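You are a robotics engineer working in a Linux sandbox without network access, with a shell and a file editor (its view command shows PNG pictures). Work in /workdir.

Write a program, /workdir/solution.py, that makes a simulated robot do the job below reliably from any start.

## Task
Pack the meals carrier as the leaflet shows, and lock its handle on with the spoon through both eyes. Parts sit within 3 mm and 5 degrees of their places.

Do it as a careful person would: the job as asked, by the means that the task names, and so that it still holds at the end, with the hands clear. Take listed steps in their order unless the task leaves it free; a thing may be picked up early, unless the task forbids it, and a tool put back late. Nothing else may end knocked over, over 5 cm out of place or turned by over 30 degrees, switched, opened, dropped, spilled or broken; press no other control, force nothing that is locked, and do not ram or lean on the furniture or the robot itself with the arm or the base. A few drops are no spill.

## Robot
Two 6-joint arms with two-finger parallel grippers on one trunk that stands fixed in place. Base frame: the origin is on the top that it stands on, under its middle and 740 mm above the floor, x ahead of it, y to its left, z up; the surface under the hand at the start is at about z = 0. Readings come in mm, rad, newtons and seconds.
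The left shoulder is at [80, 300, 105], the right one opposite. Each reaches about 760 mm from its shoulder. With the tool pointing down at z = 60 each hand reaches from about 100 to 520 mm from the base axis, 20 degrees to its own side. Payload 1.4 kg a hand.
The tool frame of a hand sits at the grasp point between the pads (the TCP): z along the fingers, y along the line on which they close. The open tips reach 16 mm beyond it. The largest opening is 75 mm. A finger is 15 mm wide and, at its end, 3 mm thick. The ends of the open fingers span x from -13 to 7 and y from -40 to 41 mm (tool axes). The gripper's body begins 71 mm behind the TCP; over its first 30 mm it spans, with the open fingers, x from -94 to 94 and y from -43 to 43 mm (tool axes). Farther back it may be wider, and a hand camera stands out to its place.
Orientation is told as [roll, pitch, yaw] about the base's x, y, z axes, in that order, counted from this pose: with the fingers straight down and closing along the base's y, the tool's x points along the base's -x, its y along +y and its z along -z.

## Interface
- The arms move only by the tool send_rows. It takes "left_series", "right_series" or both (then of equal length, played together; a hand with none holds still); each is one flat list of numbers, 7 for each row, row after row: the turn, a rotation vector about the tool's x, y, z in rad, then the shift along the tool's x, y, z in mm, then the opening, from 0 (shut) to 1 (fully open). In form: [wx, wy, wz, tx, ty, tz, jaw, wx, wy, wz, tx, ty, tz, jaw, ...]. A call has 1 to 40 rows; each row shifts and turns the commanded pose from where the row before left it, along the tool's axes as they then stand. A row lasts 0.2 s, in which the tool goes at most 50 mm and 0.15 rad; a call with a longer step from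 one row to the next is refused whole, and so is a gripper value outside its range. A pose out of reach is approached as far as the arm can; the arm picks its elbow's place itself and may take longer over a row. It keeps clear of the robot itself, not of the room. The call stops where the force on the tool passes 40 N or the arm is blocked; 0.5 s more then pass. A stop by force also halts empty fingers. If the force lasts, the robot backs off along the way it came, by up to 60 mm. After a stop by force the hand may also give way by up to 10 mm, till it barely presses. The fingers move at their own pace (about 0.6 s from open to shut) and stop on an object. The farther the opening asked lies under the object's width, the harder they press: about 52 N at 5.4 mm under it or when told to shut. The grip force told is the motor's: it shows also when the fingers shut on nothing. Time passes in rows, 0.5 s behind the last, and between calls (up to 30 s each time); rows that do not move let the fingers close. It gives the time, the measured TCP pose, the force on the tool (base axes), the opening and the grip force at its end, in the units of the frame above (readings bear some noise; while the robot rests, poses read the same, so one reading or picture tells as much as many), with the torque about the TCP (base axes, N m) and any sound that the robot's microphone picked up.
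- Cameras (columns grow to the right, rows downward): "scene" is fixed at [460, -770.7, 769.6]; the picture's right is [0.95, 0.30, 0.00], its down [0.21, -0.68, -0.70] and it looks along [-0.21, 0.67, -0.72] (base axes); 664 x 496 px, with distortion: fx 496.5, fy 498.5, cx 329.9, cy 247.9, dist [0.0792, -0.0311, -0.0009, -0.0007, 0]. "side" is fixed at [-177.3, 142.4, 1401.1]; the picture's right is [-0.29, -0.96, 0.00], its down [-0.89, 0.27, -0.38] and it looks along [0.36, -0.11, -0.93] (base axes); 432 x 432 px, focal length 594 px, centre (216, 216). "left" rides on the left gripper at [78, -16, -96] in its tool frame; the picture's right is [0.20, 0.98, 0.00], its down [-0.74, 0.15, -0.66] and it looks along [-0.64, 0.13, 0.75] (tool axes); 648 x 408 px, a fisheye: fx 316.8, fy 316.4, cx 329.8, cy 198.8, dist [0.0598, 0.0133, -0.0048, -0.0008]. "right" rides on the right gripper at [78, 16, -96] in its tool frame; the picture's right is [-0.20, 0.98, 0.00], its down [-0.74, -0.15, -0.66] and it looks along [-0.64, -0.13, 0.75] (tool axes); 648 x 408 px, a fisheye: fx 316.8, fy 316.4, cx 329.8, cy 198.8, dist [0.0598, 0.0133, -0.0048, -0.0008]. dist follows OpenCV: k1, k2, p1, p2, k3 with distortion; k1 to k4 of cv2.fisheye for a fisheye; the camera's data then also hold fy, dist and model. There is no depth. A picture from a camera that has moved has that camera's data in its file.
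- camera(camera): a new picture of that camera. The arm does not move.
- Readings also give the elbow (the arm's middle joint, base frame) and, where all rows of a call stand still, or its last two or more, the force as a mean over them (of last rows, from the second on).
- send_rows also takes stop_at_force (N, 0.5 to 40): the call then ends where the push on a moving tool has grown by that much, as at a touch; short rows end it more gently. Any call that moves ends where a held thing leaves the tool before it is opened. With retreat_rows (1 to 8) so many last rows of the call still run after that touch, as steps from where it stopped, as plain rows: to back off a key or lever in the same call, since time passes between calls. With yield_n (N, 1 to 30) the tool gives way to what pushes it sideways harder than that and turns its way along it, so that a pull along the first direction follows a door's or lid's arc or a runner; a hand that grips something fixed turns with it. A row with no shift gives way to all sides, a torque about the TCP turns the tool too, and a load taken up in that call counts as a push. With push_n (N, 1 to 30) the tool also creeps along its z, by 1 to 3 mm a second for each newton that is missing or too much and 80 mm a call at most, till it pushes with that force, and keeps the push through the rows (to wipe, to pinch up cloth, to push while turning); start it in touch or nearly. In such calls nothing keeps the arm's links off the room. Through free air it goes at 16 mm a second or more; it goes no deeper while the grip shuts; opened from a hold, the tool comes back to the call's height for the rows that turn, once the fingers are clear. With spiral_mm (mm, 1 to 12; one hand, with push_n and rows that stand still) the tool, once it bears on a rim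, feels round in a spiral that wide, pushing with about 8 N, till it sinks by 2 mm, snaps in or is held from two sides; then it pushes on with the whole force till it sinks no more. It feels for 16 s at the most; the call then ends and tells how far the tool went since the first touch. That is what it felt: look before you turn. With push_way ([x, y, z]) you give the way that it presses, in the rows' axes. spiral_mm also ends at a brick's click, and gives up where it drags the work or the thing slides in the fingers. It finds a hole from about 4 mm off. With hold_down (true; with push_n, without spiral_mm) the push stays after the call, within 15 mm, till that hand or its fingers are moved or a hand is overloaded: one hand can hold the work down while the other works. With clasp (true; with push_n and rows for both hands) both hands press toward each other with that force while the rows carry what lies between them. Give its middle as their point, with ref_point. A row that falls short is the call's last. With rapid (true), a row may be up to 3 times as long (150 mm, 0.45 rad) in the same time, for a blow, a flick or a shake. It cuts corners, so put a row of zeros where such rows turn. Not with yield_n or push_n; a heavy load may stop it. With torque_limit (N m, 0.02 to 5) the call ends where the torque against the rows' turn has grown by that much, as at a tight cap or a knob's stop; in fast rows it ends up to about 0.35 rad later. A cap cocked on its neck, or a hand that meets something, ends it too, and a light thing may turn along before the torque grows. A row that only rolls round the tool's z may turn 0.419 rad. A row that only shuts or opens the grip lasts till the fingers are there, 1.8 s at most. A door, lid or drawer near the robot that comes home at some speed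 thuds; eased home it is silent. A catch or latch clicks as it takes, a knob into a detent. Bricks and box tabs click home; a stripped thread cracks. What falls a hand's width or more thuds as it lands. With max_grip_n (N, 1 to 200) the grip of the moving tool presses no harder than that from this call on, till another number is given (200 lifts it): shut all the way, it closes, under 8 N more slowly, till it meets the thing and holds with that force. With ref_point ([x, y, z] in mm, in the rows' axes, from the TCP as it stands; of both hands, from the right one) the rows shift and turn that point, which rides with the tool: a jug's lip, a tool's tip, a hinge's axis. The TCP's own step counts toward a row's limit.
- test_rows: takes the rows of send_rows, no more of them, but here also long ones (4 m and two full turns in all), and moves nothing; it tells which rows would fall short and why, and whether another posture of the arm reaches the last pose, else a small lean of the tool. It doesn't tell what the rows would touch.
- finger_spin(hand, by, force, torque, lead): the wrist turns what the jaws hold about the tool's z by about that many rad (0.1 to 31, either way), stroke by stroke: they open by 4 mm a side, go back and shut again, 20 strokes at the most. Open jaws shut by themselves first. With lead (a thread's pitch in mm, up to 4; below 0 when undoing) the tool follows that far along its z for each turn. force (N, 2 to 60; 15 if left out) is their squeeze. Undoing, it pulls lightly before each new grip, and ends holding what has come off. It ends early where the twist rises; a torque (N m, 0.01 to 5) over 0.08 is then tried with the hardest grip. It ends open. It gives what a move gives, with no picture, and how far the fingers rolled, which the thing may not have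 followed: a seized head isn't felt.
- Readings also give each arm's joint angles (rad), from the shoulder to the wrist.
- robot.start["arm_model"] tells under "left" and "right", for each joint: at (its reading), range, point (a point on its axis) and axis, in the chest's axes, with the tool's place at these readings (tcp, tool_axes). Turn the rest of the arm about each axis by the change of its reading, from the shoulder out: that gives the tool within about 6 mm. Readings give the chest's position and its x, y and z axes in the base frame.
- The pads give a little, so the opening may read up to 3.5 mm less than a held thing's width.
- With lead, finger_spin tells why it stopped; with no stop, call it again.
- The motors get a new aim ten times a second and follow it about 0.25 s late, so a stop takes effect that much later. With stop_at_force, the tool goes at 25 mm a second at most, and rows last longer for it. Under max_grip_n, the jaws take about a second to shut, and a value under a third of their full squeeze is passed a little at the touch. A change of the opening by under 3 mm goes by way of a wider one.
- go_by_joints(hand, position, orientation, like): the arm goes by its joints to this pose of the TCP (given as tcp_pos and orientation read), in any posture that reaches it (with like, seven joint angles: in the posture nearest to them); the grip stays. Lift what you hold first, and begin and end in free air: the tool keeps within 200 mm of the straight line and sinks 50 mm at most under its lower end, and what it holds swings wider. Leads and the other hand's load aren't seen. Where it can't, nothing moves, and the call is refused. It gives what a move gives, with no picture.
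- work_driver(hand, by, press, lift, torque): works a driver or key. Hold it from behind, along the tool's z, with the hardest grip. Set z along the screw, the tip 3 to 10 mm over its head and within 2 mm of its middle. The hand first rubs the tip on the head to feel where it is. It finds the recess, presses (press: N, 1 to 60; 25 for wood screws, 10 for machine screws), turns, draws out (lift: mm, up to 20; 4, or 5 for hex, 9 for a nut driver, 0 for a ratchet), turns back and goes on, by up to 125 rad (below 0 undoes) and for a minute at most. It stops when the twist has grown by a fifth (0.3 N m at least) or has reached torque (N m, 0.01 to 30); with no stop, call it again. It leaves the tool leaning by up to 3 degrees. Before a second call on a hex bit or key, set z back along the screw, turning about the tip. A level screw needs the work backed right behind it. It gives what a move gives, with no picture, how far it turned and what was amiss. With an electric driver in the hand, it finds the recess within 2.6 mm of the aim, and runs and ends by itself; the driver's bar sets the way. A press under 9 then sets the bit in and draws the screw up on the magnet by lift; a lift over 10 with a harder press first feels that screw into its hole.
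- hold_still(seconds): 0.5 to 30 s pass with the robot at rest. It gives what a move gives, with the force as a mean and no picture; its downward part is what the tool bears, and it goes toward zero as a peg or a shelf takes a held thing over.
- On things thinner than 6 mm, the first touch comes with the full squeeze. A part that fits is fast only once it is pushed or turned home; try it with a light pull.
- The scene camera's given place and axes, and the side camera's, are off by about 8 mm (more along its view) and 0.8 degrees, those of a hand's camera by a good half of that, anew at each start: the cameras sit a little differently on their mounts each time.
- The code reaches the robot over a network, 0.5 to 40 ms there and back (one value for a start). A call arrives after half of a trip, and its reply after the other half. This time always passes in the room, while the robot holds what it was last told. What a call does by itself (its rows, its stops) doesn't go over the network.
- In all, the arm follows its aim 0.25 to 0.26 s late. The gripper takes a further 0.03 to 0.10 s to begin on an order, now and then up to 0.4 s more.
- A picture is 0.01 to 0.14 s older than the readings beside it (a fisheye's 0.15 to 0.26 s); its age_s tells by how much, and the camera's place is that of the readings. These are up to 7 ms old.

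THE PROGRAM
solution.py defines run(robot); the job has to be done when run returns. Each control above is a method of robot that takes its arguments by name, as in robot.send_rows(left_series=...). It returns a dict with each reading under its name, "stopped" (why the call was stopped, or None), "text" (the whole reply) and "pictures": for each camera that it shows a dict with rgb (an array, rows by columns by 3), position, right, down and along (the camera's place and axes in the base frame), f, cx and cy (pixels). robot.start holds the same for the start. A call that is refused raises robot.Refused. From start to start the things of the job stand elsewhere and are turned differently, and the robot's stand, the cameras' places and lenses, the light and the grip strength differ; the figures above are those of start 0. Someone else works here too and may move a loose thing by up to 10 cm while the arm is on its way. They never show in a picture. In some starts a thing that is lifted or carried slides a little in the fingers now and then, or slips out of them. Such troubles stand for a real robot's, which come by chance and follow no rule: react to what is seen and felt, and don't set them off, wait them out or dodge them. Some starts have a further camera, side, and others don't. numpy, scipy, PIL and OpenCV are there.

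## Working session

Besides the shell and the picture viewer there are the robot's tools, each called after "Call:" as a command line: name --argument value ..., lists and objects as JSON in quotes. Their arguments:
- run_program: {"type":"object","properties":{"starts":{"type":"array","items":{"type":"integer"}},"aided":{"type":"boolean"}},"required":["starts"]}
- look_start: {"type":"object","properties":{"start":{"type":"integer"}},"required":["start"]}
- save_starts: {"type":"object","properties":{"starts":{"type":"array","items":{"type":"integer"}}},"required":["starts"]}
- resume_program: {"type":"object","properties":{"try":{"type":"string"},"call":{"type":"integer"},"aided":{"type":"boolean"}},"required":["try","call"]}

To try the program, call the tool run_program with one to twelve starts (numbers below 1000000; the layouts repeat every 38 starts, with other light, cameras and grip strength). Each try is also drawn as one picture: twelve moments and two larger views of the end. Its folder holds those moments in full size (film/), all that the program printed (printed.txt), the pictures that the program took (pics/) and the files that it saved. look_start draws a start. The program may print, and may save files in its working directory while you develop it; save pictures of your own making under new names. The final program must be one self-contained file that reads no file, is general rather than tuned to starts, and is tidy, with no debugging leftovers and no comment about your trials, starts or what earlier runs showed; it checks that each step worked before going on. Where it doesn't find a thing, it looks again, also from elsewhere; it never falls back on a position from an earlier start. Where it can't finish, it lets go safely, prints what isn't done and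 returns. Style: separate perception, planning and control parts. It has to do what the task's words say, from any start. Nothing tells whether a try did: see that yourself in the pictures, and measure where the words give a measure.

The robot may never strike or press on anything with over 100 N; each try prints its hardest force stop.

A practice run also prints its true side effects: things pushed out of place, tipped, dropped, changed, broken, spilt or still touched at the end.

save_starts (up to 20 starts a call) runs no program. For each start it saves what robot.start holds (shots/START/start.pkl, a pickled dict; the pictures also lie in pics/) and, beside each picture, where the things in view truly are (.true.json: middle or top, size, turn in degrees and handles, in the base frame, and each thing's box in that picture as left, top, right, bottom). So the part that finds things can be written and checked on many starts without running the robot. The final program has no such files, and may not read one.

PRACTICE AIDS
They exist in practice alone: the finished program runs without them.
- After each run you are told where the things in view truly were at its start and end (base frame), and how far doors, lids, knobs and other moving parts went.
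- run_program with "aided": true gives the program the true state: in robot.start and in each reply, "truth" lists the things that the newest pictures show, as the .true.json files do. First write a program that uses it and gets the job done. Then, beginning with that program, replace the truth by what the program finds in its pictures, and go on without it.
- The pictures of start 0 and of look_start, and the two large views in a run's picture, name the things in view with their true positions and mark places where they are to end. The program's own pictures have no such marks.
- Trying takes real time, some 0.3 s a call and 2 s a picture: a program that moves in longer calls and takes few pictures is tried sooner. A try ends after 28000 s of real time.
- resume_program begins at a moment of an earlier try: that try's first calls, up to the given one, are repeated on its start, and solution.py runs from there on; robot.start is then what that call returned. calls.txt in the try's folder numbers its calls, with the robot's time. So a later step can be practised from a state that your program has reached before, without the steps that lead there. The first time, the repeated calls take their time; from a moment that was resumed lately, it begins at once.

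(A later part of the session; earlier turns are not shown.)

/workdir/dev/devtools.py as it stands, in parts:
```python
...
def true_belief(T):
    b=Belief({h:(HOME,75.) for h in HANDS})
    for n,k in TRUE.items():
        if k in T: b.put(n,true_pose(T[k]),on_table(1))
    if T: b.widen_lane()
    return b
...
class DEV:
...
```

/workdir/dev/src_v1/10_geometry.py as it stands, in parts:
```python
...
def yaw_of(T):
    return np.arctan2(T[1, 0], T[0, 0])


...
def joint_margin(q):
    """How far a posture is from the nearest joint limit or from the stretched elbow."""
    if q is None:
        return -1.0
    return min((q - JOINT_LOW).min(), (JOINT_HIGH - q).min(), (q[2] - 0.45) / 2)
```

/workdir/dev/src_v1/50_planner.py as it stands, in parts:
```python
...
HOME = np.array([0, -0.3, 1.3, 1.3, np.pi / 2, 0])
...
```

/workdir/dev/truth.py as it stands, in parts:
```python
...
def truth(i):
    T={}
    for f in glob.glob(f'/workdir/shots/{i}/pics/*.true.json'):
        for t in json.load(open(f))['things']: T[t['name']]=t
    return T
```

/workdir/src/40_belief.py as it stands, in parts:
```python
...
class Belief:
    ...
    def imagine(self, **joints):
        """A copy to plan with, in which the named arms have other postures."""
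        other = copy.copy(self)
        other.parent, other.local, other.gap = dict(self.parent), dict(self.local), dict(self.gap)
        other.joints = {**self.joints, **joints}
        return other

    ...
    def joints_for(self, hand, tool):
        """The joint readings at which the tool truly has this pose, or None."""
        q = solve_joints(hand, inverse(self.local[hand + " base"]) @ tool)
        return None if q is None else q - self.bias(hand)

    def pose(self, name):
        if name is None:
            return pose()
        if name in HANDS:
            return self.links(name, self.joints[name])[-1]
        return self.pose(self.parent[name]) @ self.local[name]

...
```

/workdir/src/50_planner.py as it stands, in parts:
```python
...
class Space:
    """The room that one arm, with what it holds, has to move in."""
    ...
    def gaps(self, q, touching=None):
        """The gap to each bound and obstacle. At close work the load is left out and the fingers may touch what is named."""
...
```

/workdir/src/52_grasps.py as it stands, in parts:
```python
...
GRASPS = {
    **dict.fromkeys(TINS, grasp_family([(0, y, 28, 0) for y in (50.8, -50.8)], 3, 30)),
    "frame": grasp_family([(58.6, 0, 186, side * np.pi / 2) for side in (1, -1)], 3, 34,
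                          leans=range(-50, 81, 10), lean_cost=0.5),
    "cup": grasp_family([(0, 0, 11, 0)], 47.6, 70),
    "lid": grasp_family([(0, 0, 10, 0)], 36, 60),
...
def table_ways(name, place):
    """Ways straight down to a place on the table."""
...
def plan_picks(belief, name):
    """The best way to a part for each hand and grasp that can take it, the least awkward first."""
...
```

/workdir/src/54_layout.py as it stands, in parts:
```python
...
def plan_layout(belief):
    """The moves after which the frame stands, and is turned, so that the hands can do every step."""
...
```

```bash
cd /workdir && cat src/52_grasps.py src/54_layout.py
```

```text
# =============================================================================
# Planning: how each part is gripped, and its way into the frame
# =============================================================================

# grip: the tool's pose in the part's axes; width: of what the pads hold; opening: while they come down on it.
Grasp = namedtuple("Grasp", "grip width opening cost")
Pick = namedtuple("Pick", "hand grasp way cost")
Transfer = namedtuple("Transfer", "pick delivery cost")
PAD_MIDDLE = np.array([-3.0, 0.0, 6.0])
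CARRY_HEIGHT = 78.0
SEAT_HEIGHT = {"rice tin": 5.0, "dal tin": 47.0, "curry tin": 89.0, "empty tin": 131.0, "cup": 136.0,
               "lid": 173.0, "handle": 197.0, "spoon": (EYE_BOTTOM + EYE_TOP - SPOON_BOTTOM - SPOON_TOP) / 2}
STANDS_ON = {"dal tin": "rice tin", "curry tin": "dal tin", "empty tin": "curry tin", "cup": "empty tin", "lid": "empty tin"}
SPOON_SEAT = 20.0  # how far the spoon's middle stays from the carrier's axis


def grip_pose(x, y, tip_height, heading, lean, bank):
    """A tool pose that leans forward along its heading and banks to its side."""
    upright = rot_y(-lean) @ FINGERS_DOWN
    height = tip_height + 16 * np.cos(lean) + 7 * abs(np.sin(lean)) + (upright @ PAD_MIDDLE)[2]
    return pose(rot_z(heading) @ rot_x(bank) @ upright, (x, y, height)) @ shift(*-PAD_MIDDLE)


def grasp_family(spots, width, opening, leans=range(4, 53, 8), banks=(0,), lean_cost=4.0, bank_cost=1.0):
    angles = np.radians(list(itertools.product(leans, banks)))
    family = [Grasp(grip_pose(*spot, lean, bank), width, opening, lean_cost * (lean - 0.33) ** 2 + bank_cost * bank**2)
              for spot in spots for lean, bank in angles]
    return sorted(family, key=lambda grasp: grasp.cost)


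# Tins are pinched at the rim, the frame at an upright, the lid at its knob, the spoon at its bowl.
GRASPS = {
    **dict.fromkeys(TINS, grasp_family([(0, y, 28, 0) for y in (50.8, -50.8)], 3, 30)),
    "frame": grasp_family([(58.6, 0, 186, side * np.pi / 2) for side in (1, -1)], 3, 34,
                          leans=range(-50, 81, 10), lean_cost=0.5),
    "cup": grasp_family([(0, 0, 11, 0)], 47.6, 70),
    "lid": grasp_family([(0, 0, 10, 0)], 36, 60),
    "handle": grasp_family([(0, 0, 39, np.pi / 2)], 16, 44, banks=range(-36, 37, 12)),
    "spoon": grasp_family([(SPOON_BOWL, 0, 14, np.pi)], 29, 52, banks=range(-14, 15, 7), bank_cost=12),
}


def turns(name):
    """The turns about its axis that leave a part as it is."""
    return [pose(rot_z(a)) for a in np.arange(0, 2 * np.pi - 0.01, SHAPES[name].symmetry or np.radians(10))]


def table_ways(name, place):
    """Ways straight down to a place on the table."""
    heights = ((0, CARRY_HEIGHT), (0.7, 48)) if name == "frame" else ((0, CARRY_HEIGHT),)
    options = [(0, turn) for turn in turns(name)]
    if name == "spoon":
        options += [(4 * abs(askew), pose(rot_z(askew), (SPOON_BOWL, 0, 0)) @ shift(-SPOON_BOWL))
                    for askew in (-0.12, 0.12, -0.24, 0.24, -0.36, 0.36)]
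    return [(cost + extra, [shift(z=height) @ place @ turn, place @ turn])
            for cost, turn in options for extra, height in heights]


def seat_of(belief, name):
    """A part's seat in the frame's axes: midway between the axis and the middle of the tin that bears it."""
    below = STANDS_ON.get(name)
    middle = belief.local[below][:2, 3] / 2 if belief.parent.get(below) == "frame" else (0, 0)
    return shift(SPOON_SEAT, 0, SEAT_HEIGHT[name]) if name == "spoon" else shift(*middle, SEAT_HEIGHT[name])


def way_in(name, frame, end, grip):
    """The way to a pose in the frame: the spoon along the eyes, tins between the uprights, the rest from above."""
    if name == "spoon":
        stops = [end @ shift(STRAP_OUTSIDE + 20 - SPOON_TIP - abs(end[0, 3]))]
    elif name in TINS:
        above = shift(z=max(34, CARRY_HEIGHT - end[2, 3])) @ end
        stops = [shift(y=100 * np.sign((end @ grip)[1, 3])) @ above, above]
    else:
        stops = [shift(z=max(16, STRAP_TOP + 16 - end[2, 3])) @ end]
    return [frame @ T for T in stops + [end]]


def delivery_ways(belief, name, grip, place):
    """Ways to a place on the table, or to the part's seat if there is no place."""
    if place is not None:
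        return table_ways(name, place)
    frame, seat = belief.pose("frame"), seat_of(belief, name)
    ends = [turn @ seat for turn in turns("frame")] if name == "spoon" else [seat @ turn for turn in turns(name)]
    return [(0, way_in(name, frame, end, grip)) for end in ends]


def plan_picks(belief, name):
    """The best way to a part for each hand and grasp that can take it, the least awkward first."""
    picks = []
    for hand, grasp in itertools.product(HANDS, GRASPS[name]):
        scene = belief.imagine(**{OTHER[hand]: HOME})
        scene.gap[hand] = opening_for(belief, name, grasp)
        if belief.parent[name] == "frame":
            ways = [(0, way_in(name, belief.pose("frame"), belief.local[name] @ turn, grasp.grip)) for turn in turns(name)]
        else:
            ways = table_ways(name, belief.pose(name))
        way, cost = Space(scene, hand).best_way(ways, grasp.grip, [name])
        if way:
            picks.append(Pick(hand, grasp, way, cost + grasp.cost))
    return sorted(picks, key=lambda pick: pick.cost)


def opening_for(belief, name, grasp):
    """In the frame there is room to open the fingers only a little."""
    return grasp.width + 12 if belief.parent[name] == "frame" else grasp.opening


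def after_pick(belief, name, pick):
    """The space of the hand that has lifted a part."""
    q = belief.joints_for(pick.hand, pick.way[0] @ pick.grasp.grip)
    scene = belief.imagine(**{pick.hand: q, OTHER[pick.hand]: HOME}).with_thing(name, inverse(pick.grasp.grip), pick.hand)
    scene.gap[pick.hand] = pick.grasp.width + 10
    return Space(scene, pick.hand)


def plan_transfer(belief, name, place=None, picks=None):
    """The pick and the delivery that best bring a part to a place on the table, or else to its seat."""
    best = Transfer(None, None, np.inf)
    for pick in plan_picks(belief, name) if picks is None else picks:
        if pick.cost < best.cost:
            ways = delivery_ways(belief, name, pick.grasp.grip, place)
            way, cost = after_pick(belief, name, pick).best_way(ways, pick.grasp.grip, [], best.cost - pick.cost)
            if way:
                best = Transfer(pick, way, pick.cost + cost)
    return best


def plan_whole_transfer(belief, name, place):
    """As plan_transfer, but also making sure of a path between the pick and the delivery."""
    picks = plan_picks(belief, name)
    for _ in range(5):
        pick, delivery, _ = transfer = plan_transfer(belief, name, place, picks)
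        if pick is None:
            break
        try:
            after_pick(belief, name, pick).path(belief.joints_for(pick.hand, delivery[0] @ pick.grasp.grip))
            return transfer
        except Setback:
            tool = pick.way[-1] @ pick.grasp.grip
            picks = [other for other in picks
                     if other.hand != pick.hand or gap_between(other.way[-1] @ other.grasp.grip, tool)[1] > 0.3]
    raise Setback(f"no hand can bring the {name} to its place")
# =============================================================================
# Planning: where the frame should stand, and what has to make room for it
# =============================================================================

MOVE_COST = 1.2  # of one more pick and set-down, against the awkwardness of a way
EASY = 4.5
ELBOW_ROOM = 16.0


def table_gaps(belief, name, places):
    """For each other thing, the gap that a part would leave to it at each of these places."""
    distances = {"robot": cdist(places[:, :2], [(0, 0)] + [arm_base(hand)[:2] for hand in HANDS]).min(1) - 70}
    for other in belief.things:
        if other != name and belief.parent[other] is None:
            to_other = inverse(belief.pose(other))
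            distances[other] = np.min([SHAPES[other].distance(apply(to_other, places + z * UP)) for z in (3, 7, 25)], 0)
    return {other: distance - SHAPES[name].radius for other, distance in distances.items()}


def spread_out(places, costs, apart):
    """Indices of the cheapest places that lie apart from each other."""
    chosen = []
    for k in np.argsort(costs)[:np.isfinite(costs).sum()]:
        if not chosen or np.linalg.norm(places[chosen] - places[k], axis=1).min() > apart:
            chosen.append(k)
    return chosen


def free_spots(belief, name, site=None):
    """Poses at which a part may stand for a while, near ones first, all clear of a site for the frame."""
    here = belief.pose(name)
    places = np.array(list(itertools.product(range(150, 531, 15), np.arange(belief.room.right + 90, belief.room.left - 90, 15), [0])))
    gaps = np.min(list(table_gaps(belief, name, places).values()), 0)
    costs = np.linalg.norm(places - here[:3, 3], axis=1) + 4 * np.maximum(0, 45 - gaps)
    if site is not None:
        gaps = np.minimum(gaps, np.linalg.norm(places - site[:3, 3], axis=1) - SHAPES[name].radius - 95)
    chosen = spread_out(places, np.where(gaps > ELBOW_ROOM, costs, np.inf), 55)
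    yaws = yaw_of(here) + np.radians([0, 30, -30, 60, -60, 90] if SHAPES[name].symmetry else [0])
    return [pose(rot_z(yaw), places[k]) for k in chosen[:14] for yaw in yaws]


def plan_stopover(belief, name, place=None):
    """Where to put a part down on its way, None if one transfer does better, and the cost of it all."""
    picks = plan_picks(belief, name)
    best, least = None, plan_transfer(belief, name, place, picks).cost
    if least > EASY and name != "spoon" and belief.parent[name] is None:
        for spot in free_spots(belief, name):
            cost = MOVE_COST + plan_transfer(belief, name, spot, picks).cost
            if cost < least - 1:
                cost += plan_transfer(belief.with_thing(name, spot), name, place).cost
                if cost < least:
                    best, least = spot, cost
                if least < EASY:
                    break
    return best, least


def plan_clearing(belief, site, blockers):
    """The moves, each a name and a pose, that bring the frame to a site; their costs; and the scene after them."""
    moves, costs = [], []
    for name in blockers:
        picks = plan_picks(belief, name)
        options = [(plan_transfer(belief, name, spot, picks).cost + 0.03 * k, spot)
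                   for k, spot in enumerate(free_spots(belief, name, site))]
        cost, spot = min(options, key=lambda option: option[0], default=(np.inf, site))
        moves, costs, belief = moves + [(name, spot)], costs + [cost], belief.with_thing(name, spot)
    stopover, cost = plan_stopover(belief, "frame", site)
    moves += [("frame", place) for place in (stopover, site) if place is not None]
    return moves, costs + [cost], belief.with_thing("frame", site)


def packing_costs(belief):
    """How awkward each part is to pack with the frame where it stands."""
    for name in PACKING_ORDER:
        yield min(20.0, plan_stopover(belief, name)[1])
        belief = belief.with_thing(name, seat_of(belief, name), "frame")


def frame_sites(belief):
    """Poses for the frame at which the handle and the spoon can be fitted, each with a rank and what is in the way."""
    bare = belief.imagine()
    for name in PARTS[:-2]:
        bare.forget(name)
    picks = {name: plan_picks(bare, name) for name in ("spoon", "handle")}
    places = np.array(list(itertools.product(range(180, 481, 10), range(-200, 301, 10), [0])))
    gaps = table_gaps(belief, "frame", places)
    crowding = np.zeros(len(places))
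    for name, gap in gaps.items():
        removal = 1.5 * MOVE_COST if name in PACKING_ORDER[:-1] else np.inf
        crowding += np.where(gap > ELBOW_ROOM, 1.5 * np.maximum(0, 1 - gap / 60) ** 2, removal)
    sites = []
    for k in spread_out(places, crowding, 38) if picks["spoon"] else []:
        reach, options = places[k] - arm_base(picks["spoon"][0].hand), []
        for turn in (-0.4, -0.15, 0.1, 0.35, 0.7):
            site = pose(rot_z(np.arctan2(reach[1], reach[0]) + turn), places[k])
            scene = bare.with_thing("frame", site)
            cost = plan_transfer(scene, "spoon", picks=picks["spoon"]).cost
            if cost < np.inf:
                options.append((cost + min(EASY, plan_transfer(scene, "handle", picks=picks["handle"]).cost), site))
        if options:
            cost, site = min(options, key=lambda option: option[0])
            sites.append((cost + crowding[k], site, [name for name, gap in gaps.items() if gap[k] <= ELBOW_ROOM]))
    return sorted(sites, key=lambda site: site[0])


def plan_layout(belief):
    """The moves after which the frame stands, and is turned, so that the hands can do every step."""
    costs = list(packing_costs(belief))
    best, least = [], np.linalg.norm(costs) + sum(costs[-2:]) - MOVE_COST
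    DEV.site(least, [], costs)  # DEV
    for count, (rank, site, blockers) in enumerate(frame_sites(belief)[:20]):
        if least < 4 + 1.2 * count or least < rank + 1.5:
            break
        moves, costs, scene = plan_clearing(belief, site, blockers)
        for cost in packing_costs(scene):
            costs.append(cost)
            if rank + np.linalg.norm(costs) > least:
                break
        else:
            best, least = moves, rank + np.linalg.norm(costs)
        DEV.site(rank + np.linalg.norm(costs), moves, costs)  # DEV
    return best
```

```bash
cd /workdir && cat src/60_control.py src/70_job.py
```

```text
# =============================================================================
# Control: one arm
# =============================================================================

FAST, STEADY, GENTLE = 45.0, 18.0, 4.0  # mm a row
ROWS_PER_CALL = 40
STIFFNESS = 1000.0 * np.array([80, 80, 80, 10, 10, 10])  # N mm / rad
WEIGHT = {"frame": 2.3, "rice tin": 3.1, "dal tin": 3.1, "curry tin": 3.1, "empty tin": 1.6,
          "cup": 0.5, "lid": 0.9, "handle": 0.8, "spoon": 0.3}  # N


def read_arms(reply):
    """Joint angles and jaw opening of both arms. The angles are taken from the tool's pose, which reads finer."""
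    readings = {}
    for hand in HANDS:
        R = Rotation.from_euler("xyz", reply[hand + "_orientation"]).as_matrix() @ FINGERS_DOWN
        q = solve_joints(hand, pose(R, reply[hand + "_tcp_pos"]))
        if q is None:
            q = np.delete(reply[hand + "_joint angles"], 2)
        readings[hand] = q, reply[hand + "_finger_gap"]
    return readings


class Arm:
    """Sends an arm along postures and keeps the belief up with its readings."""

    def __init__(self, robot, belief, hand):
        self.robot, self.belief, self.hand = robot, belief, hand
        self.posture = self.aim = belief.joints[hand]  # as last wanted, and as commanded for that
        self.aim_known = False
        self.trim = np.zeros(6)  # what is commanded on top of a posture, against friction
        self.bearing = False  # whether the part in the fingers hangs on the arm
        self.opening = FULL_GAP

    @property
    def tool(self):
        return self.belief.pose(self.hand)

    def _take(self, reply):
        self.belief.track(read_arms(reply))
        DEV.reply(self, reply)  # DEV
        trouble = reply["stopped"] or next((key for key in reply if "out of reach" in key), None)
        if trouble:
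            self.posture = self.aim = self.belief.joints[self.hand]
            self.aim_known, self.trim = False, np.zeros(6)
            raise Setback(f"the {self.hand} arm stopped: {trouble}")

    def _send(self, aims, **options):
        for first in range(0, len(aims), ROWS_PER_CALL):
            series = []
            for aim in aims[first:first + ROWS_PER_CALL]:
                step = inverse(tool_pose(self.hand, self.aim)) @ tool_pose(self.hand, aim)
                series += [*Rotation.from_matrix(step[:3, :3]).as_rotvec(), *step[:3, 3], self.opening / FULL_GAP]
                self.aim = aim
            self._take(self.robot.send_rows(**{self.hand + "_series": [float(v) for v in series]}, **options))

    def anchor(self):
        """Rows are relative: set the commanded pose outright if a stop has left it unknown."""
        if not self.aim_known:
            T = tool_pose(self.hand, self.aim)
            angles = Rotation.from_matrix(T[:3, :3] @ FINGERS_DOWN).as_euler("xyz")
            try:
                self._take(self.robot.go_by_joints(hand=self.hand, position=T[:3, 3].tolist(), orientation=angles.tolist(),
                                                   like=np.insert(self.aim, 2, 0).tolist()))
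            except self.robot.Refused:
                return
            self.aim_known = True
            self.rest(2)

    def rest(self, rows):
        self._send([self.aim] * rows)

    def _sag(self, q):
        """How far the soft joints give under the load."""
        load = self.belief.held_by(self.hand)
        if not (load and self.bearing):
            return np.zeros(6)
        centre, weight = apply(tool_pose(self.hand, q) @ self.belief.local[load], (0, 0, 20)), -WEIGHT[load] * UP
        return np.r_[weight, np.cross(centre, weight)] @ joint_twists(self.hand, q) / STIFFNESS

    def follow(self, postures, pace=FAST, rest=2):
        """Go through closely spaced postures, easing in and out."""
        aims = np.array([self.aim] + [q + self.trim - self._sag(q) for q in postures])
        self.posture = postures[-1]
        tools = [tool_pose(self.hand, aim) for aim in aims]
        steps = np.array([gap_between(a, b) for a, b in zip(tools, tools[1:])])
        progress = np.r_[0, np.cumsum((steps / (pace, pace * 0.003)).max(1) + 1e-9)]
        for count in itertools.count(1):
            speeds = np.minimum(1, np.minimum(np.arange(count) + 1, count - np.arange(count)) / 3)
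            if speeds.sum() >= progress[-1]:
                break
        marks = np.cumsum(speeds) / speeds.sum() * progress[-1]
        rows = np.array([np.interp(marks, progress, joint) for joint in aims.T]).T
        self._send(list(rows) + [aims[-1]] * rest)

    def _posture(self, tool):
        q = self.belief.joints_for(self.hand, tool)
        if joint_margin(q) < 0:
            raise Setback(f"the {self.hand} arm can't reach that far")
        return q

    def glide(self, tools, pace=STEADY, rest=2):
        """Go straight through true tool poses."""
        tools = [self.belief.links(self.hand, self.posture)[-1]] + list(tools)
        self.follow([self._posture(T) for a, b in zip(tools, tools[1:]) for T in straight(a, b, 6)], pace, rest)

    def settle(self, tool, point=(0, 0, 0), tolerance=0.5):
        """Trim the command until a point that rides with the tool is where it should be. For free air only."""
        wanted = self._posture(tool)
        for _ in range(7):
            miss = np.linalg.norm(apply(self.tool, point) - apply(tool, point))
            DEV.settle(self, wanted, miss)  # DEV
            if miss < tolerance and gap_between(self.tool, tool)[1] < 0.015:
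                break
            self.trim = np.clip(self.trim + self.posture - self.belief.joints[self.hand], -0.05, 0.05)
            self.follow([wanted], STEADY, rest=1)

    def set_opening(self, gap, **options):
        self.opening = float(np.clip(gap, 0, FULL_GAP))
        self._send([self.aim] * 3, **options)
        return self.belief.gap[self.hand]
# =============================================================================
# The job
# =============================================================================

SURVEY = np.array([HOME, (1.04, -0.43, 1.69, 1.42, 2.09, -1.95), (0.27, -0.2, 1.42, 1.43, 1.3, 1.32),
                   (-0.21, -0.27, 1.51, 1.39, 0.67, 1.46), (-0.22, -0.57, 1.52, 1.42, 1.44, 1.94),
                   (0.06, -0.63, 1.34, 1.41, 1.89, 1.51)])


class Packer:
    def __init__(self, robot):
        self.robot = robot
        self.belief = Belief(read_arms(robot.start))
        self.arms = {hand: Arm(robot, self.belief, hand) for hand in HANDS}
        self.latest = {}

    # ---- looking ----

    def snap(self, hand):
        picture = Picture(self.robot.camera(camera=hand)["pictures"][hand])
        self.latest[hand] = View(hand, picture, self.belief.readings)
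        return self.latest[hand]

    def look(self, hand, *names):
        """Take a picture and tell whether it shows all of these things where they are believed to be."""
        view = self.snap(hand)
        return all([observe(self.belief, view, name) for name in names])

    def survey(self):
        views = []
        for hand in HANDS:
            self.rise(hand)
        for hand, arm in self.arms.items():
            for q in SURVEY:
                arm.follow(np.linspace(arm.aim, q, 40)[1:])
                arm.anchor()
                views.append(self.snap(hand))
            arm.follow(np.linspace(arm.aim, HOME, 40)[1:])
        map_table(self.belief, views)
        self.belief.widen_lane()

    # ---- moving ----

    def rise(self, hand):
        """Lift a hand above everything, the gripper's body going straight up while it leans outward."""
        arm, body = self.arms[hand], shift(-20, 0, -90)
        start = arm.tool @ body
        axis = unit(np.cross(start[:3, 3] - arm_base(hand), UP))
        lean = 0.6 - (np.pi - tilt_of(start))
        top = pose(rot(lean * axis) @ start[:3, :3], (*start[:2, 3], 365)) @ inverse(body)
        arm.follow(np.linspace(arm.aim, solve_joints(hand, top), 20)[1:], rest=0)

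    def travel(self, hand, q):
        arm = self.arms[hand]
        if np.abs(q - self.belief.joints[hand]).max() > 0.02:
            arm.trim = np.zeros(6)
            arm.follow(Space(self.belief, hand).path(q))
        arm.anchor()

    def reach(self, hand, tool):
        self.travel(hand, self.belief.joints_for(hand, tool))

    def tool_for(self, name, T):
        """The tool's pose at which the part in its fingers has this pose."""
        return T @ inverse(self.belief.local[name])

    def carry(self, name, poses, pace=STEADY, rest=2):
        self.arms[self.belief.parent[name]].glide([self.tool_for(name, T) for T in poses], pace, rest)

    def poise(self, name, T, point=(0, 0, 0), tolerance=0.5):
        self.carry(name, [T])
        self.arms[self.belief.parent[name]].settle(self.tool_for(name, T), apply(self.belief.local[name], point), tolerance)

    # ---- picking ----

    def pick(self, name, place=None):
        belief = self.belief
        for _ in range(4):
            transfer = plan_transfer(belief, name, place)
            if transfer is None:
                raise Setback(f"no hand can bring the {name} there")
            hand, grasp, arm = transfer.hand, transfer.grasp, self.arms[transfer.hand]
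            planned = belief.pose(name)
            above, grip = (inverse(planned) @ T @ grasp.grip for T in transfer.pick)
            self.travel(OTHER[hand], HOME)
            arm.opening = FULL_GAP
            self.reach(hand, planned @ above)
            if not self.look(hand, name):
                self.refind(name)
            elif gap_between(planned, belief.pose(name))[0] < 12:
                break
        else:
            raise Setback(f"the {name} is not where it was seen")
        arm.set_opening(grasp.opening)
        arm.glide([belief.pose(name) @ shift(z=38) @ grip])
        arm.settle(belief.pose(name) @ shift(z=38) @ grip, tolerance=2)
        arm.glide([belief.pose(name) @ shift(z=3) @ grip])
        self.look(hand, name)
        arm.glide([belief.pose(name) @ grip])
        arm.settle(belief.pose(name) @ grip, tolerance=0.8)
        arm.set_opening(grasp.width + 7)
        gap = arm.set_opening(0)
        print(name, hand, "gap", gap)  # DEV
        belief.attach(name, hand)
        admit_disturbance(belief, name)
        arm.bearing, arm.trim = True, np.zeros(6)
        arm.glide([shift(z=(above - grip)[2, 3]) @ arm.tool])
        if not self.look(hand, name):
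            raise Setback(f"the {name} is not in the fingers")
        return transfer

    def let_go(self, name, grasp, parent):
        arm = self.arms[self.belief.parent[name]]
        arm.bearing = False
        arm.follow([arm.posture], GENTLE)
        self.belief.attach(name, parent)
        arm.set_opening(grasp.width + 10)
        self.belief.loosen(name, (2, 2, 3, 0.04, 0.04, 0.03))

    def set_down(self, name, place, grasp):
        belief, hand = self.belief, self.belief.parent[name]
        way, _ = Space(belief, hand).best_way(table_ways(name, place), inverse(belief.local[name]), [])
        self.reach(hand, self.tool_for(name, way[0]))
        self.poise(name, shift(z=12) @ way[-1], tolerance=1.5)
        self.look(hand, name)
        self.carry(name, [shift(z=-2) @ way[-1]], GENTLE)
        self.let_go(name, grasp, None)
        T = belief.pose(name)
        belief.put(name, pose(rot_z(yaw_of(T)), (*T[:2, 3], 0)), on_table(4, 0.04))
        self.arms[hand].set_opening(grasp.opening)
        self.arms[hand].glide([shift(z=way[0][2, 3]) @ self.arms[hand].tool])
        self.look(hand, name)

    def watch(self, name, way):
        """Bring the free hand's camera to where it sees the part's seat."""
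        belief, hand = self.belief, self.belief.parent[name]
        postures = [belief.joints_for(hand, self.tool_for(name, T)) for T in way]
        scene = belief.imagine(**{hand: postures[-1]})
        space = Space(scene, OTHER[hand])
        space.keep_off(postures + [belief.joints[hand]])
        point = belief.pose("frame")[:3, 3] + (SEAT_HEIGHT[name] + 25) * UP
        self.travel(OTHER[hand], viewpoint(space, self.latest[hand].picture, name, point,
                                           unlike=[scene.pose(hand + " camera")[:3, 3]]))

    def pack(self, name):
        belief = self.belief
        transfer = self.pick(name)
        hand, arm = transfer.hand, self.arms[transfer.hand]
        grip = inverse(belief.local[name])
        way, _ = Space(belief, hand).best_way(seat_ways(name, belief.pose("frame"), grip), grip, ["empty tin"] if name == "cup" else [])
        if way is None:
            raise Setback("no way")
        stops = [inverse(belief.pose("frame")) @ T for T in way]
        self.reach(hand, self.tool_for(name, way[0]))
        self.watch(name, way)

        def both():
            for eye in (hand, OTHER[hand]):
                self.look(eye, name, "frame")

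        def at(T):
            return belief.pose("frame") @ T

        belief.loosen(name, (0.5, 0.5, 0.5, 0.01, 0.01, 0.005))
        belief.loosen("frame", on_table(1, 0.01))
        both()
        self.poise(name, at(stops[0]), tolerance=1)
        seat = stops[-1]
        if name == "spoon":
            tip = (SPOON_TIP, 0, SPOON_TOP)
            for x in (STRAP_OUTSIDE + 5, -STRAP_INSIDE + 8):
                T = seat @ shift(x - SPOON_TIP - SPOON_SEAT)
                self.poise(name, at(T), tip)
                both()
                self.poise(name, at(T), tip)
                self.carry(name, [at(T @ shift(-24))], GENTLE, rest=0)
            self.poise(name, at(seat))
        elif name == "handle":
            T = shift(z=STRAP_TOP + 3 - SEAT_HEIGHT[name]) @ seat
            self.poise(name, at(T))
            both()
            self.poise(name, at(T))
            self.carry(name, [at(shift(z=-1) @ seat)], GENTLE)
        else:
            self.carry(name, [at(T) for T in stops[1:-1]] + [at(shift(z=12) @ seat)])
            both()
            self.poise(name, at(shift(z=9) @ seat))
            self.carry(name, [at(shift(z=-1) @ seat)], GENTLE)
        belief.loosen(name, (0.5, 0.5, 0.5, 0.01, 0.01, 0.005))
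        belief.loosen("frame", on_table(1, 0.01))
        both()
        self.let_go(name, transfer.grasp, "frame")
        arm.glide([shift(z=28) @ arm.tool])
        both()
        DEV.seated(self, name)  # DEV


def run(robot):
    packer = Packer(robot)
    packer.survey()
    site = plan_frame_site(packer.belief)
    transfer = packer.pick("frame", site)
    packer.set_down("frame", site, transfer.grasp)
    for name in PACKING_ORDER:
        packer.pack(name)
    for hand in HANDS:
        packer.travel(hand, HOME)
```

```bash
cd /workdir && cat dev/devtools.py dev/aided.py dev/lib.py dev/sites.py dev/findtest.py dev/ed.py
```

```text
import pickle,time
np.set_printoptions(precision=2,suppress=True,linewidth=170)
TRUE={'frame':'carrier frame','rice tin':'boiled rice tin','dal tin':'dal tin','curry tin':'chicken curry tin','empty tin':'empty tin','cup':'pickle cup','lid':'carrier lid','handle':'carrier handle','spoon':'locking spoon','rest':'spoon rest','leaflet':'leaflet'}
def true_pose(t): return pose(rot_z(np.radians(t['yaw'])),(*t['centre'][:2],0))
def true_belief(T):
    b=Belief({h:(HOME,75.) for h in HANDS})
    for n,k in TRUE.items():
        if k in T: b.put(n,true_pose(T[k]),on_table(1))
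    if T: b.widen_lane()
    return b
import os,traceback,sys
def ps(T): return '[%.1f %.1f %.1f | %.1f %.1f y%.1f]'%(*T[:3,3],*np.degrees(T[:2,2]),np.degrees(yaw_of(T)))
class DEV:
    truth={};n=0;t=0;ims={};log=[];quiet=False;sl=[];save=True;calls=0
    sites=[]
    def site(tot,m,c): DEV.sites.append((tot,'tot %.1f %s %s'%(tot,' '.join('%s(%d,%d,%d)'%(n[:5],*T[:2,3],np.degrees(yaw_of(T))) for n,T in m),np.round(c,1))))
    def reply(arm,r):
        DEV.t=r['t'];DEV.log.append((r['t'],arm.hand,arm.aim.copy(),arm.belief.joints[arm.hand].copy(),r[arm.hand+'_force'],r[arm.hand+'_finger_gap'],arm.belief.held_by(arm.hand)))
        ex={k:v for k,v in r.items() if k not in DEV.keys and 'mean' not in k and 'allow a turn' not in k}
        if ex or r['stopped']: print('  REPLY t=%.1f'%r['t'],r['stopped'],ex)
    gl=[];lk=''
    def looks(n,t,f): DEV.lk=' t%.2f'%np.mean(t or [0])+(' f%.2f/%d'%(np.median(f),len(f)) if f else '')
    def guess(n,s,g,m):
        t=DEV.truth.get(TRUE[n]);DEV.gl.append('s%.2f %s m%.2f%s'%(s,'d%d'%gap_between(g,true_pose(t))[0] if t else '(%d,%d)'%(*g[:2,3],),m,DEV.lk));DEV.lk=''
    def settle(arm,w,miss): DEV.sl.append('%.1f'%miss)
    def fit(b,v,n,f):
        if DEV.quiet: return
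        if DEV.sl: print('   settle',*DEV.sl);DEV.sl=[]
        k=getattr(v.picture,'k',-1)
        if not f.count: print('   #%d %s %s nofit'%(k,v.hand[0],n));return
        d=log_pose(inverse(f.expected)@f.pose);T=b.pose(v.hand+' camera')@f.pose
        rel=ps(inverse(b.pose('frame'))@T) if n!='frame' and 'frame' in b.parent and np.linalg.norm((T-b.pose('frame'))[:2,3])<(200 if n=='spoon' else 30) else 'W'+ps(T)
        print('   #%d %s %-9s n%d sup %.2f z%.1f d %.1f/%.1f'%(k,v.hand[0],n,f.count,f.support,f.surprise,np.linalg.norm(d[:3]),np.degrees(np.linalg.norm(d[3:]))),rel)
        if not hasattr(v.picture,'im'): v.picture.im=cv2.resize(v.picture.rgb,None,fx=2,fy=2,interpolation=cv2.INTER_CUBIC)
        for p,h in zip(v.picture.project(apply(f.pose,f.dbg[0])),f.dbg[-1]): cv2.circle(v.picture.im,tuple(np.rint(p*2+.5).astype(int).tolist()),1,(255,255,0) if h>.5 else (255,0,255),-1)
        if DEV.save: cv2.imwrite('v%03d.jpg'%k,v.picture.im[...,::-1])
    def seated(p,n):
        t,f=DEV.truth.get(TRUE[n]),DEV.truth.get(TRUE['frame'])
        print('SEATED',n,'t=%.0f'%DEV.t,ps(p.belief.local[n]),t and ('true',apply(inverse(true_pose(f)),t['centre']).round(1),t.get('tilt'),t.get('foot_top_z'),f['centre'],f['yaw']))
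class Spy:
    def __init__(s,r): s.r=r;s.start=r.start;s.Refused=r.Refused
    def __getattr__(s,k):
        def f(**a):
            DEV.calls+=1;o=getattr(s.r,k)(**a)
            for t in o.get('truth') or []: DEV.truth[t['name']]=t
            if k=='camera': DEV.pic=o['pictures'][a['camera']]
            return o
        return f
if 'Packer' in globals():
    _snap=Packer.snap
    def snap(s,h):
        v=_snap(s,h);v.picture.k=DEV.n
        pickle.dump(dict(hand=h,pic=DEV.pic,readings=v.readings,belief=s.belief.__dict__,truth=DEV.truth,t=DEV.t),open('s%03d.pkl'%DEV.n,'wb'));DEV.n+=1
        return v
    Packer.snap=snap
    _pack=Packer.pack
    def checkpoint(s,n):
        print('== %s call %d t=%.0f'%(n,DEV.calls,DEV.t))
        pickle.dump((s.belief.__dict__,{h:{k:v for k,v in a.__dict__.items() if k not in('robot','belief')} for h,a in s.arms.items()},DEV.pic,DEV.calls,DEV.n,DEV.truth,DEV.keys),open('ck_%s.pkl'%n.split()[0],'wb'))
    def pack(s,n):
        checkpoint(s,n);return _pack(s,n)
    Packer.pack=pack
    def restore(robot,path):
        B,A,pic,DEV.calls,DEV.n,DEV.truth,DEV.keys=pickle.load(open(path,'rb'))
        robot.start=pickle.load(open('/workdir/shots/0/start.pkl','rb'));p=Packer(robot);p.belief.__dict__.update(B)
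        for h in HANDS: p.arms[h].__dict__.update(A[h]);p.latest[h]=View(h,Picture(pic),p.belief.readings)
        DEV.pic=pic;return p
    _run=run
    def run(robot):
        DEV.keys=set(robot.start)|{'stopped','text','truth','pictures'}
        for t in robot.start.get('truth') or []: DEV.truth[t['name']]=t
        t0=time.time()
        try: _run(Spy(robot))
        except Exception: print('EXC',[(f.name,f.lineno) for f in traceback.extract_tb(sys.exc_info()[2])],repr(sys.exc_info()[1]))
        pickle.dump(DEV.log,open('log.pkl','wb'));print('END t=%.0f real %.0f cpu %.0f pics %d calls %d'%(DEV.t,time.time()-t0,time.process_time(),DEV.n,DEV.calls))
def map_table(b,views):
    now=b.readings;DEV.quiet=True
    for n,k in TRUE.items(): b.put(n,true_pose(DEV.truth[k]),on_table(4,.03 if SHAPES[n].symmetry else 0))
    for v in views:
        b.track(v.readings);observe_fingers(b,v)
        for n in ('dal tin','curry tin','rice tin','empty tin','leaflet','frame','lid','cup','handle','rest','spoon'): observe(b,v,n)
    b.track(now);DEV.quiet=False
    for h in HANDS: print(h,(b.errors[h][:6]*1000).round(),log_pose(inverse(camera_mount(h))@b.local[h+' camera'])*[1,1,1,1e3,1e3,1e3])
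    print([(n,round(float(gap_between(true_pose(DEV.truth[k]),b.pose(n))[0]),1)) for n,k in TRUE.items()])
def refind(s,n):
    s.robot.camera(camera='scene');print('refind',n,DEV.truth[TRUE[n]]['centre']);s.belief.put(n,true_pose(DEV.truth[TRUE[n]]),on_table(4,.03 if SHAPES[n].symmetry else 0))
Packer.refind=refind
import glob,pickle,time,sys
for f in sorted(glob.glob('/workdir/src/*.py'))+['/workdir/dev/mont.py','/workdir/dev/truth.py','/workdir/dev/devtools.py']: exec(compile(open(f).read(),f,'exec'))
np.set_printoptions(precision=2,suppress=True,linewidth=170)
def load_views(r,ks=range(12)):
    S=[pickle.load(open(r+'/s%03d.pkl'%k,'rb')) for k in ks]
    return [View(s['hand'],Picture(s['pic']),s['readings']) for s in S],S
def belief_of(s):
    b=Belief(s['readings']);b.__dict__.update(s['belief']);return b
from lib import *
for i in eval(sys.argv[1]):
    T=truth(i)
    if 'leaflet' not in T: T['leaflet']=dict(centre=[657,281,133],yaw=-95)
    b=true_belief(T);DEV.sites=[];t=time.time();m=plan_layout(b)
    print(i,min(DEV.sites)[1],len(DEV.sites),'%.0fs'%(time.time()-t),flush=True);pickle.dump((b.__dict__,m),open('/tmp/layout%d.pkl'%i,'wb'))
from lib import *
for r in sorted(glob.glob(sys.argv[1]))[int(sys.argv[2])::2]:
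    V,S=load_views(r);b=Belief(V[0].readings);DEV.truth=S[-1]['truth'];DEV.quiet=True;print(r[-11:])
    for v in V[::6]: observe_fingers(b,v)
    for n in SEARCH_ORDER:
        t=time.time();DEV.gl=[];ok=find(b,V,n);T=true_pose(DEV.truth[TRUE[n]])
        print('  %-9s %s %.0fs'%(n,'%.1f/%.0f'%(gap_between(T,b.pose(n))[0],np.degrees(wrap(yaw_of(T)-yaw_of(b.pose(n)),SHAPES[n].symmetry or 1e-6))) if ok else 'MISSING',time.time()-t),' | '.join(DEV.gl),flush=True)
def sub(f,a,b):
    f='/workdir/'+f;s=open(f).read();assert a in s,(f,a);open(f,'w').write(s.replace(a,b))
def between(f,a,z,b):
    f='/workdir/'+f;s=open(f).read();i=s.index(a);j=s.index(z,i) if z else len(s);open(f,'w').write(s[:i]+b+s[j:])
```

```bash
cd /workdir/dev && export OMP_NUM_THREADS=1 OPENBLAS_NUM_THREADS=1 && sed -i 's/widen_lane/open_room/' devtools.py ../src/70_job.py && (timeout 550 python sites.py '[1,4,5,7,9,15]' > /tmp/o1 2>&1 & timeout 550 python sites.py '[21,22,24,31,32,34]' > /tmp/o2 2>&1; wait); cat /tmp/o1 /tmp/o2; cat truth.py
```

```text
1 tot 39.7  [ 1.4  0.9  0.3  0.4  2.7  0.4  0.7 20. ] 21 32s
4 tot 5.2  [1.3 1.  0.4 1.3 3.5 0.4 1.  1.1] 3 13s
5 tot 6.6 frame(285,-5,167) frame(180,80,78) [3.1 1.  0.9 0.4 0.3 3.1 0.6 0.5 1.2] 4 19s
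7 tot 40.8  [ 1.7  1.1  1.2  0.3  3.7  0.8  1.5 20. ] 21 29s
9 tot 5.3 frame(285,185,27) frame(350,170,64) [1.9 2.1 1.4 1.3 0.4 3.1 0.4 0.4 0.3] 3 14s
15 tot 5.8 frame(195,185,-149) frame(270,180,72) [1.7 1.3 1.4 2.1 0.4 3.3 0.4 0.5 0.5] 3 17s
21 tot 5.9 frame(195,66,176) frame(230,140,60) [1.5 1.2 0.8 2.  0.4 3.2 0.6 0.9 0.5] 3 16s
22 tot 9.3 frame(410,70,66) [2.4 1.2 0.8 1.  0.6 3.9 0.4 0.5 3. ] 6 17s
24 tot 8.3 frame(310,-10,89) [0.3 0.8 0.6 0.4 0.2 3.2 0.4 0.5 3.2] 5 17s
31 tot 52.2  [ 2.   1.3  3.9  3.4 20.   7.2  3.4 20. ] 21 21s
32 tot 7.5 frame(195,99,-12) frame(330,30,42) [3.6 1.7 0.7 1.  0.1 4.  0.4 0.8 0.8] 4 15s
34 tot 39.7  [ 1.9  0.8  0.5  0.2  3.1  0.9  0.5 20. ] 1 3s
import json,glob
def truth(i):
    T={}
    for f in glob.glob(f'/workdir/shots/{i}/pics/*.true.json'):
        for t in json.load(open(f))['things']: T[t['name']]=t
    return T
```

View /workdir/start0/pics/000_scene.png

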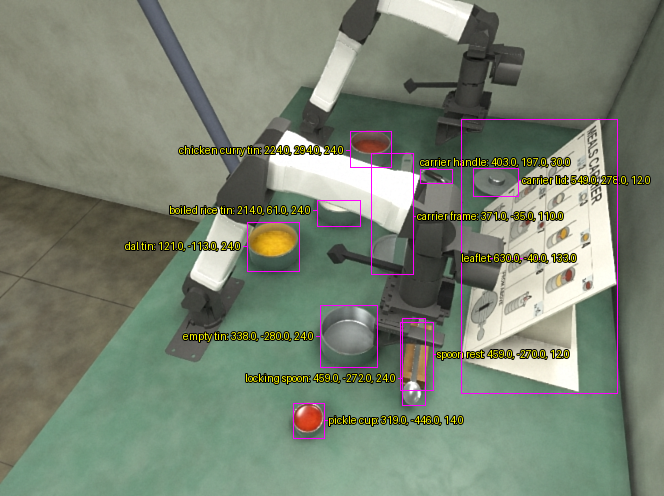

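```bash
cd /workdir/dev && export OMP_NUM_THREADS=1 OPENBLAS_NUM_THREADS=1 && cat > t.py <<'E'
from lib import *
for i in eval(sys.argv[1]):
    T=truth(i)
    if 'leaflet' not in T: T['leaflet']=dict(centre=[657,281,133],yaw=-95)
    b=true_belief(T);DEV.sites=[]
    print(i,' '.join('%s(%d,%d,%d)'%(n[:5],*b.pose(n)[:2,3],np.degrees(yaw_of(b.pose(n)))) for n in b.things),b.room)
    for n in ('spoon','frame','cup'):
        P=plan_picks(b,n);print(' ',n,len(P),[(p.hand,round(p.cost,1)) for p in P[:5]])
    m=plan_layout(b)
    for s in DEV.sites[:5]: print('  ',s[1])
E
(python t.py '[1,34]' > /tmp/o1 2>&1 & python t.py '[7,31]' > /tmp/o2 2>&1; wait); cat /tmp/o1 /tmp/o2; grep -n "clearance" -A18 src_v1/50_planner.py | sed -n 1,30p
```

```text
1 frame(180,26,91) rice (215,178,148) dal t(283,-133,118) curry(337,398,114) empty(293,-356,169) cup(352,61,14) lid(532,424,-85) handl(396,232,-94) spoon(453,-152,-99) rest(454,-150,-99) leafl(631,61,-87) Room(right=np.float64(-484.6666666666667), left=np.float64(615.3333333333334), far=740, floor=50, slop=0)
  spoon 32 [('right', np.float64(0.3)), ('right', np.float64(0.4)), ('right', np.float64(0.5)), ('right', np.float64(0.5)), ('right', np.float64(0.5))]
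  frame 0 []
  cup 13 [('left', np.float64(0.0)), ('right', np.float64(0.0)), ('left', np.float64(0.1)), ('right', np.float64(0.1)), ('left', np.float64(0.2))]
   tot 39.7  [ 1.4  0.9  0.3  0.4  2.7  0.4  0.7 20. ]
   tot inf cup(465,115,14) frame(350,40,55) [0.  inf 0.9]
   tot inf cup(315,160,14) frame(390,40,37) [ 0. inf  1.]
   tot inf rice (285,280,148) frame(220,130,75) [0.2 inf 1.5]
   tot inf rice (450,85,148) frame(230,170,75) [0.2 inf 1.2]
34 frame(185,80,-108) rice (228,246,-99) dal t(328,-79,88) curry(290,428,137) empty(151,-112,9) cup(331,40,-150) lid(585,441,101) handl(419,218,-74) spoon(380,-251,-66) rest(380,-249,-66) leafl(632,127,-97) Room(right=np.float64(-447.6666666666667), left=np.float64(652.3333333333334), far=740, floor=50, slop=0)
  spoon 2 [('right', np.float64(4.0)), ('right', np.float64(5.3))]
  frame 7 [('left', np.float64(0.3)), ('left', np.float64(0.4)), ('left', np.float64(0.5)), ('left', np.float64(0.7)), ('left', np.float64(0.9))]
  cup 13 [('right', np.float64(0.0)), ('left', np.float64(0.0)), ('left', np.float64(0.1)), ('right', np.float64(0.1)), ('left', np.float64(0.1))]
   tot 39.7  [ 1.9  0.8  0.5  0.2  3.1  0.9  0.5 20. ]
7 frame(172,-141,85) rice (161,18,-161) dal t(307,-302,16) curry(176,197,-22) empty(251,-529,93) cup(505,-379,63) lid(366,224,111) handl(428,-43,153) spoon(423,-408,-101) rest(423,-406,-101) leafl(652,-89,-92) Room(right=np.float64(-711.4444444444445), left=430, far=740, floor=50, slop=0)
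  spoon 19 [('right', np.float64(1.3)), ('right', np.float64(1.3)), ('right', np.float64(1.4)), ('right', np.float64(1.5)), ('right', np.float64(1.9))]
  frame 0 []
  cup 6 [('right', np.float64(0.0)), ('right', np.float64(0.1)), ('right', np.float64(0.4)), ('right', np.float64(0.5)), ('right', np.float64(0.8))]
   tot 40.8  [ 1.7  1.1  1.2  0.3  3.7  0.8  1.5 20. ]
   tot inf frame(300,80,63) [inf 1.1]
   tot inf frame(430,-190,56) [inf  1.]
   tot inf frame(340,80,59) [inf 1.1]
   tot inf frame(420,90,53) [inf 1.4]
31 frame(183,339,161) rice (148,479,-106) dal t(124,132,146) curry(310,638,169) empty(171,-60,14) cup(345,255,38) lid(517,579,-93) handl(386,386,-119) spoon(455,85,-66) rest(454,87,-66) leafl(657,281,-95) Room(right=-430, left=np.float64(854.7777777777778), far=740, floor=50, slop=0)
  spoon 14 [('right', np.float64(2.5)), ('right', np.float64(2.5)), ('right', np.float64(2.9)), ('right', np.float64(2.9)), ('right', np.float64(3.6))]
  frame 0 []
  cup 8 [('left', np.float64(0.0)), ('left', np.float64(0.1)), ('left', np.float64(0.1)), ('left', np.float64(0.3)), ('left', np.float64(0.4))]
   tot 52.2  [ 2.   1.3  3.9  3.4 20.   7.2  3.4 20. ]
   tot inf frame(300,90,78) [inf 1.8]
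   tot inf frame(310,50,74) [inf  1.]
   tot inf frame(290,130,81) [inf 1.8]
   tot inf frame(330,10,68) [inf 1.3]
47:    def clearance(self, q, touching=None):
48-        """The least gap in a posture. At close work the load is left out, and the fingers may touch what is named."""
49-        fingers, palm, links = self.balls(q, self.hand)
50-        load = self._load_balls(q, self.hand, self.load if touching is None else None)
51-        hand = np.vstack([fingers, palm, load])
52-        balls = np.vstack([hand, links[4:]])
53-        x, y, z, radius = balls.T
54-        gaps = [(z - radius).min() + 12, (y - radius).min() - self.belief.lane[0], self.belief.lane[1] - (y + radius).max(),
55-                740 - (x + radius).max(), ball_gaps(balls, self.others).min() - 15,
56-                ball_gaps(hand, links[:12]).min() - 5]
57-        near = cdist(self.footprints[:, :2], balls[:, :2]) - radius < self.footprints[:, 2:] + 35
58-        for k in np.flatnonzero(near.any(1)):
59-            name, shape, to_shape = self.obstacles[k]
60-            near[k, :len(fingers)] &= name not in (touching or ())
61-            gaps.append((shape.distance(apply(to_shape, balls[near[k], :3])) - radius[near[k]]).min(initial=99))
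62-        return min(gaps)
63-
64-    def levelled(self, q):
65-        """The nearest posture in which the load is upright."""
--
84:        ends = [(q, self.clearance(q), joint_margin(q)) for q in (start, goal)]
85-
86-        def free(q):
87-            if joint_margin(q) < min(0.03, ends[0][2] - 0.005):
88-                return False
89-            margin = min(gap - 1.5 + 40 * np.abs(q - end).max() for end, gap, _ in ends)
90:            return self.clearance(q) > min(margin, TRAVEL_MARGIN)
91-
92-        trees = ([[start]], [[goal]])
93-        corners = [start, goal] if self._stretch(start, goal, free) else None
```

```bash
cd /workdir/dev && export OMP_NUM_THREADS=1 OPENBLAS_NUM_THREADS=1 && cat > t2.py <<'E'
from lib import *
T=truth(34);b=true_belief(T)
for g in GRASPS['spoon'][:12]:
    sc=b.imagine(left=HOME);sc.gap['right']=g.opening;sp=Space(sc,'right')
    names=['floor','right','left','far']+[o[0] for o in sp.obstacles]+['other','self']
    out=[]
    for c,w in table_ways('spoon',b.pose('spoon')):
        q=b.joints_for('right',w[-1]@g.grip)
        if q is None: out.append('none');continue
        G=sp.gaps(q,['spoon']);out.append('%.2f %s %d'%(joint_margin(q),names[G.argmin()],G.min()))
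    print(np.degrees(g.grip[:2,2]).round(),out)
E
python t2.py
```

```text
[-20.   0.] ['-0.08 right -19', '0.04 right -22', '-0.20 right -15', '0.16 right -24', '-0.32 right -8', '0.29 right -23', '-0.43 right 0']
[-12.   0.] ['-0.00 right -9', '0.12 right -11', '-0.13 right -5', '0.24 right -12', '-0.25 right 0', '0.36 right -12', '-0.37 right 7']
[-27.   0.] ['-0.17 right -28', '-0.05 right -31', '-0.28 right -22', '0.07 right -33', '-0.39 right -15', '0.20 right -33', '-0.50 right -7']
[-20.   7.] ['-0.13 right -23', '0.00 right -25', '-0.26 right -19', '0.14 right -25', '-0.38 right -14', '0.27 right -24', '-0.50 right -6']
[-20.  -7.] ['-0.04 right -16', '0.07 right -20', '-0.15 right -10', '0.18 right -22', '-0.26 right -2', '0.27 right -23', '-0.36 right 5']
[-12.   7.] ['-0.04 right -13', '0.09 right -15', '-0.17 right -10', '0.22 right -14', '-0.30 right -6', '0.36 right -13', '-0.43 right 0']
[-12.  -7.] ['0.03 right -4', '0.14 right -8', '-0.08 right 0', '0.26 right -10', '-0.20 right 7', '0.32 right -11', '-0.31 rest 9']
[-4.  0.] ['0.07 right 3', '0.19 right 1', '-0.06 right 6', '0.31 right 0', '-0.18 right 11', '0.43 right 1', '-0.31 rest 9']
[-27.   6.] ['-0.22 right -31', '-0.09 right -33', '-0.35 right -26', '0.04 right -34', '-0.47 right -20', '0.18 right -33', '-0.58 right -11']
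[-27.  -6.] ['-0.12 right -25', '-0.01 right -29', '-0.22 right -19', '0.10 right -32', '-0.32 right -11', '0.21 right -32', '-0.42 right -2']
[-34.   0.] ['-0.26 right -34', '-0.15 right -38', '-0.37 right -28', '-0.03 right -39', '-0.47 right -21', '0.10 right -39', '-0.57 right -11']
[-4.  7.] ['0.04 right -1', '0.17 right -2', '-0.09 right 0', '0.30 right -1', '-0.23 right 3', '0.43 right 0', '-0.36 right 8']
```

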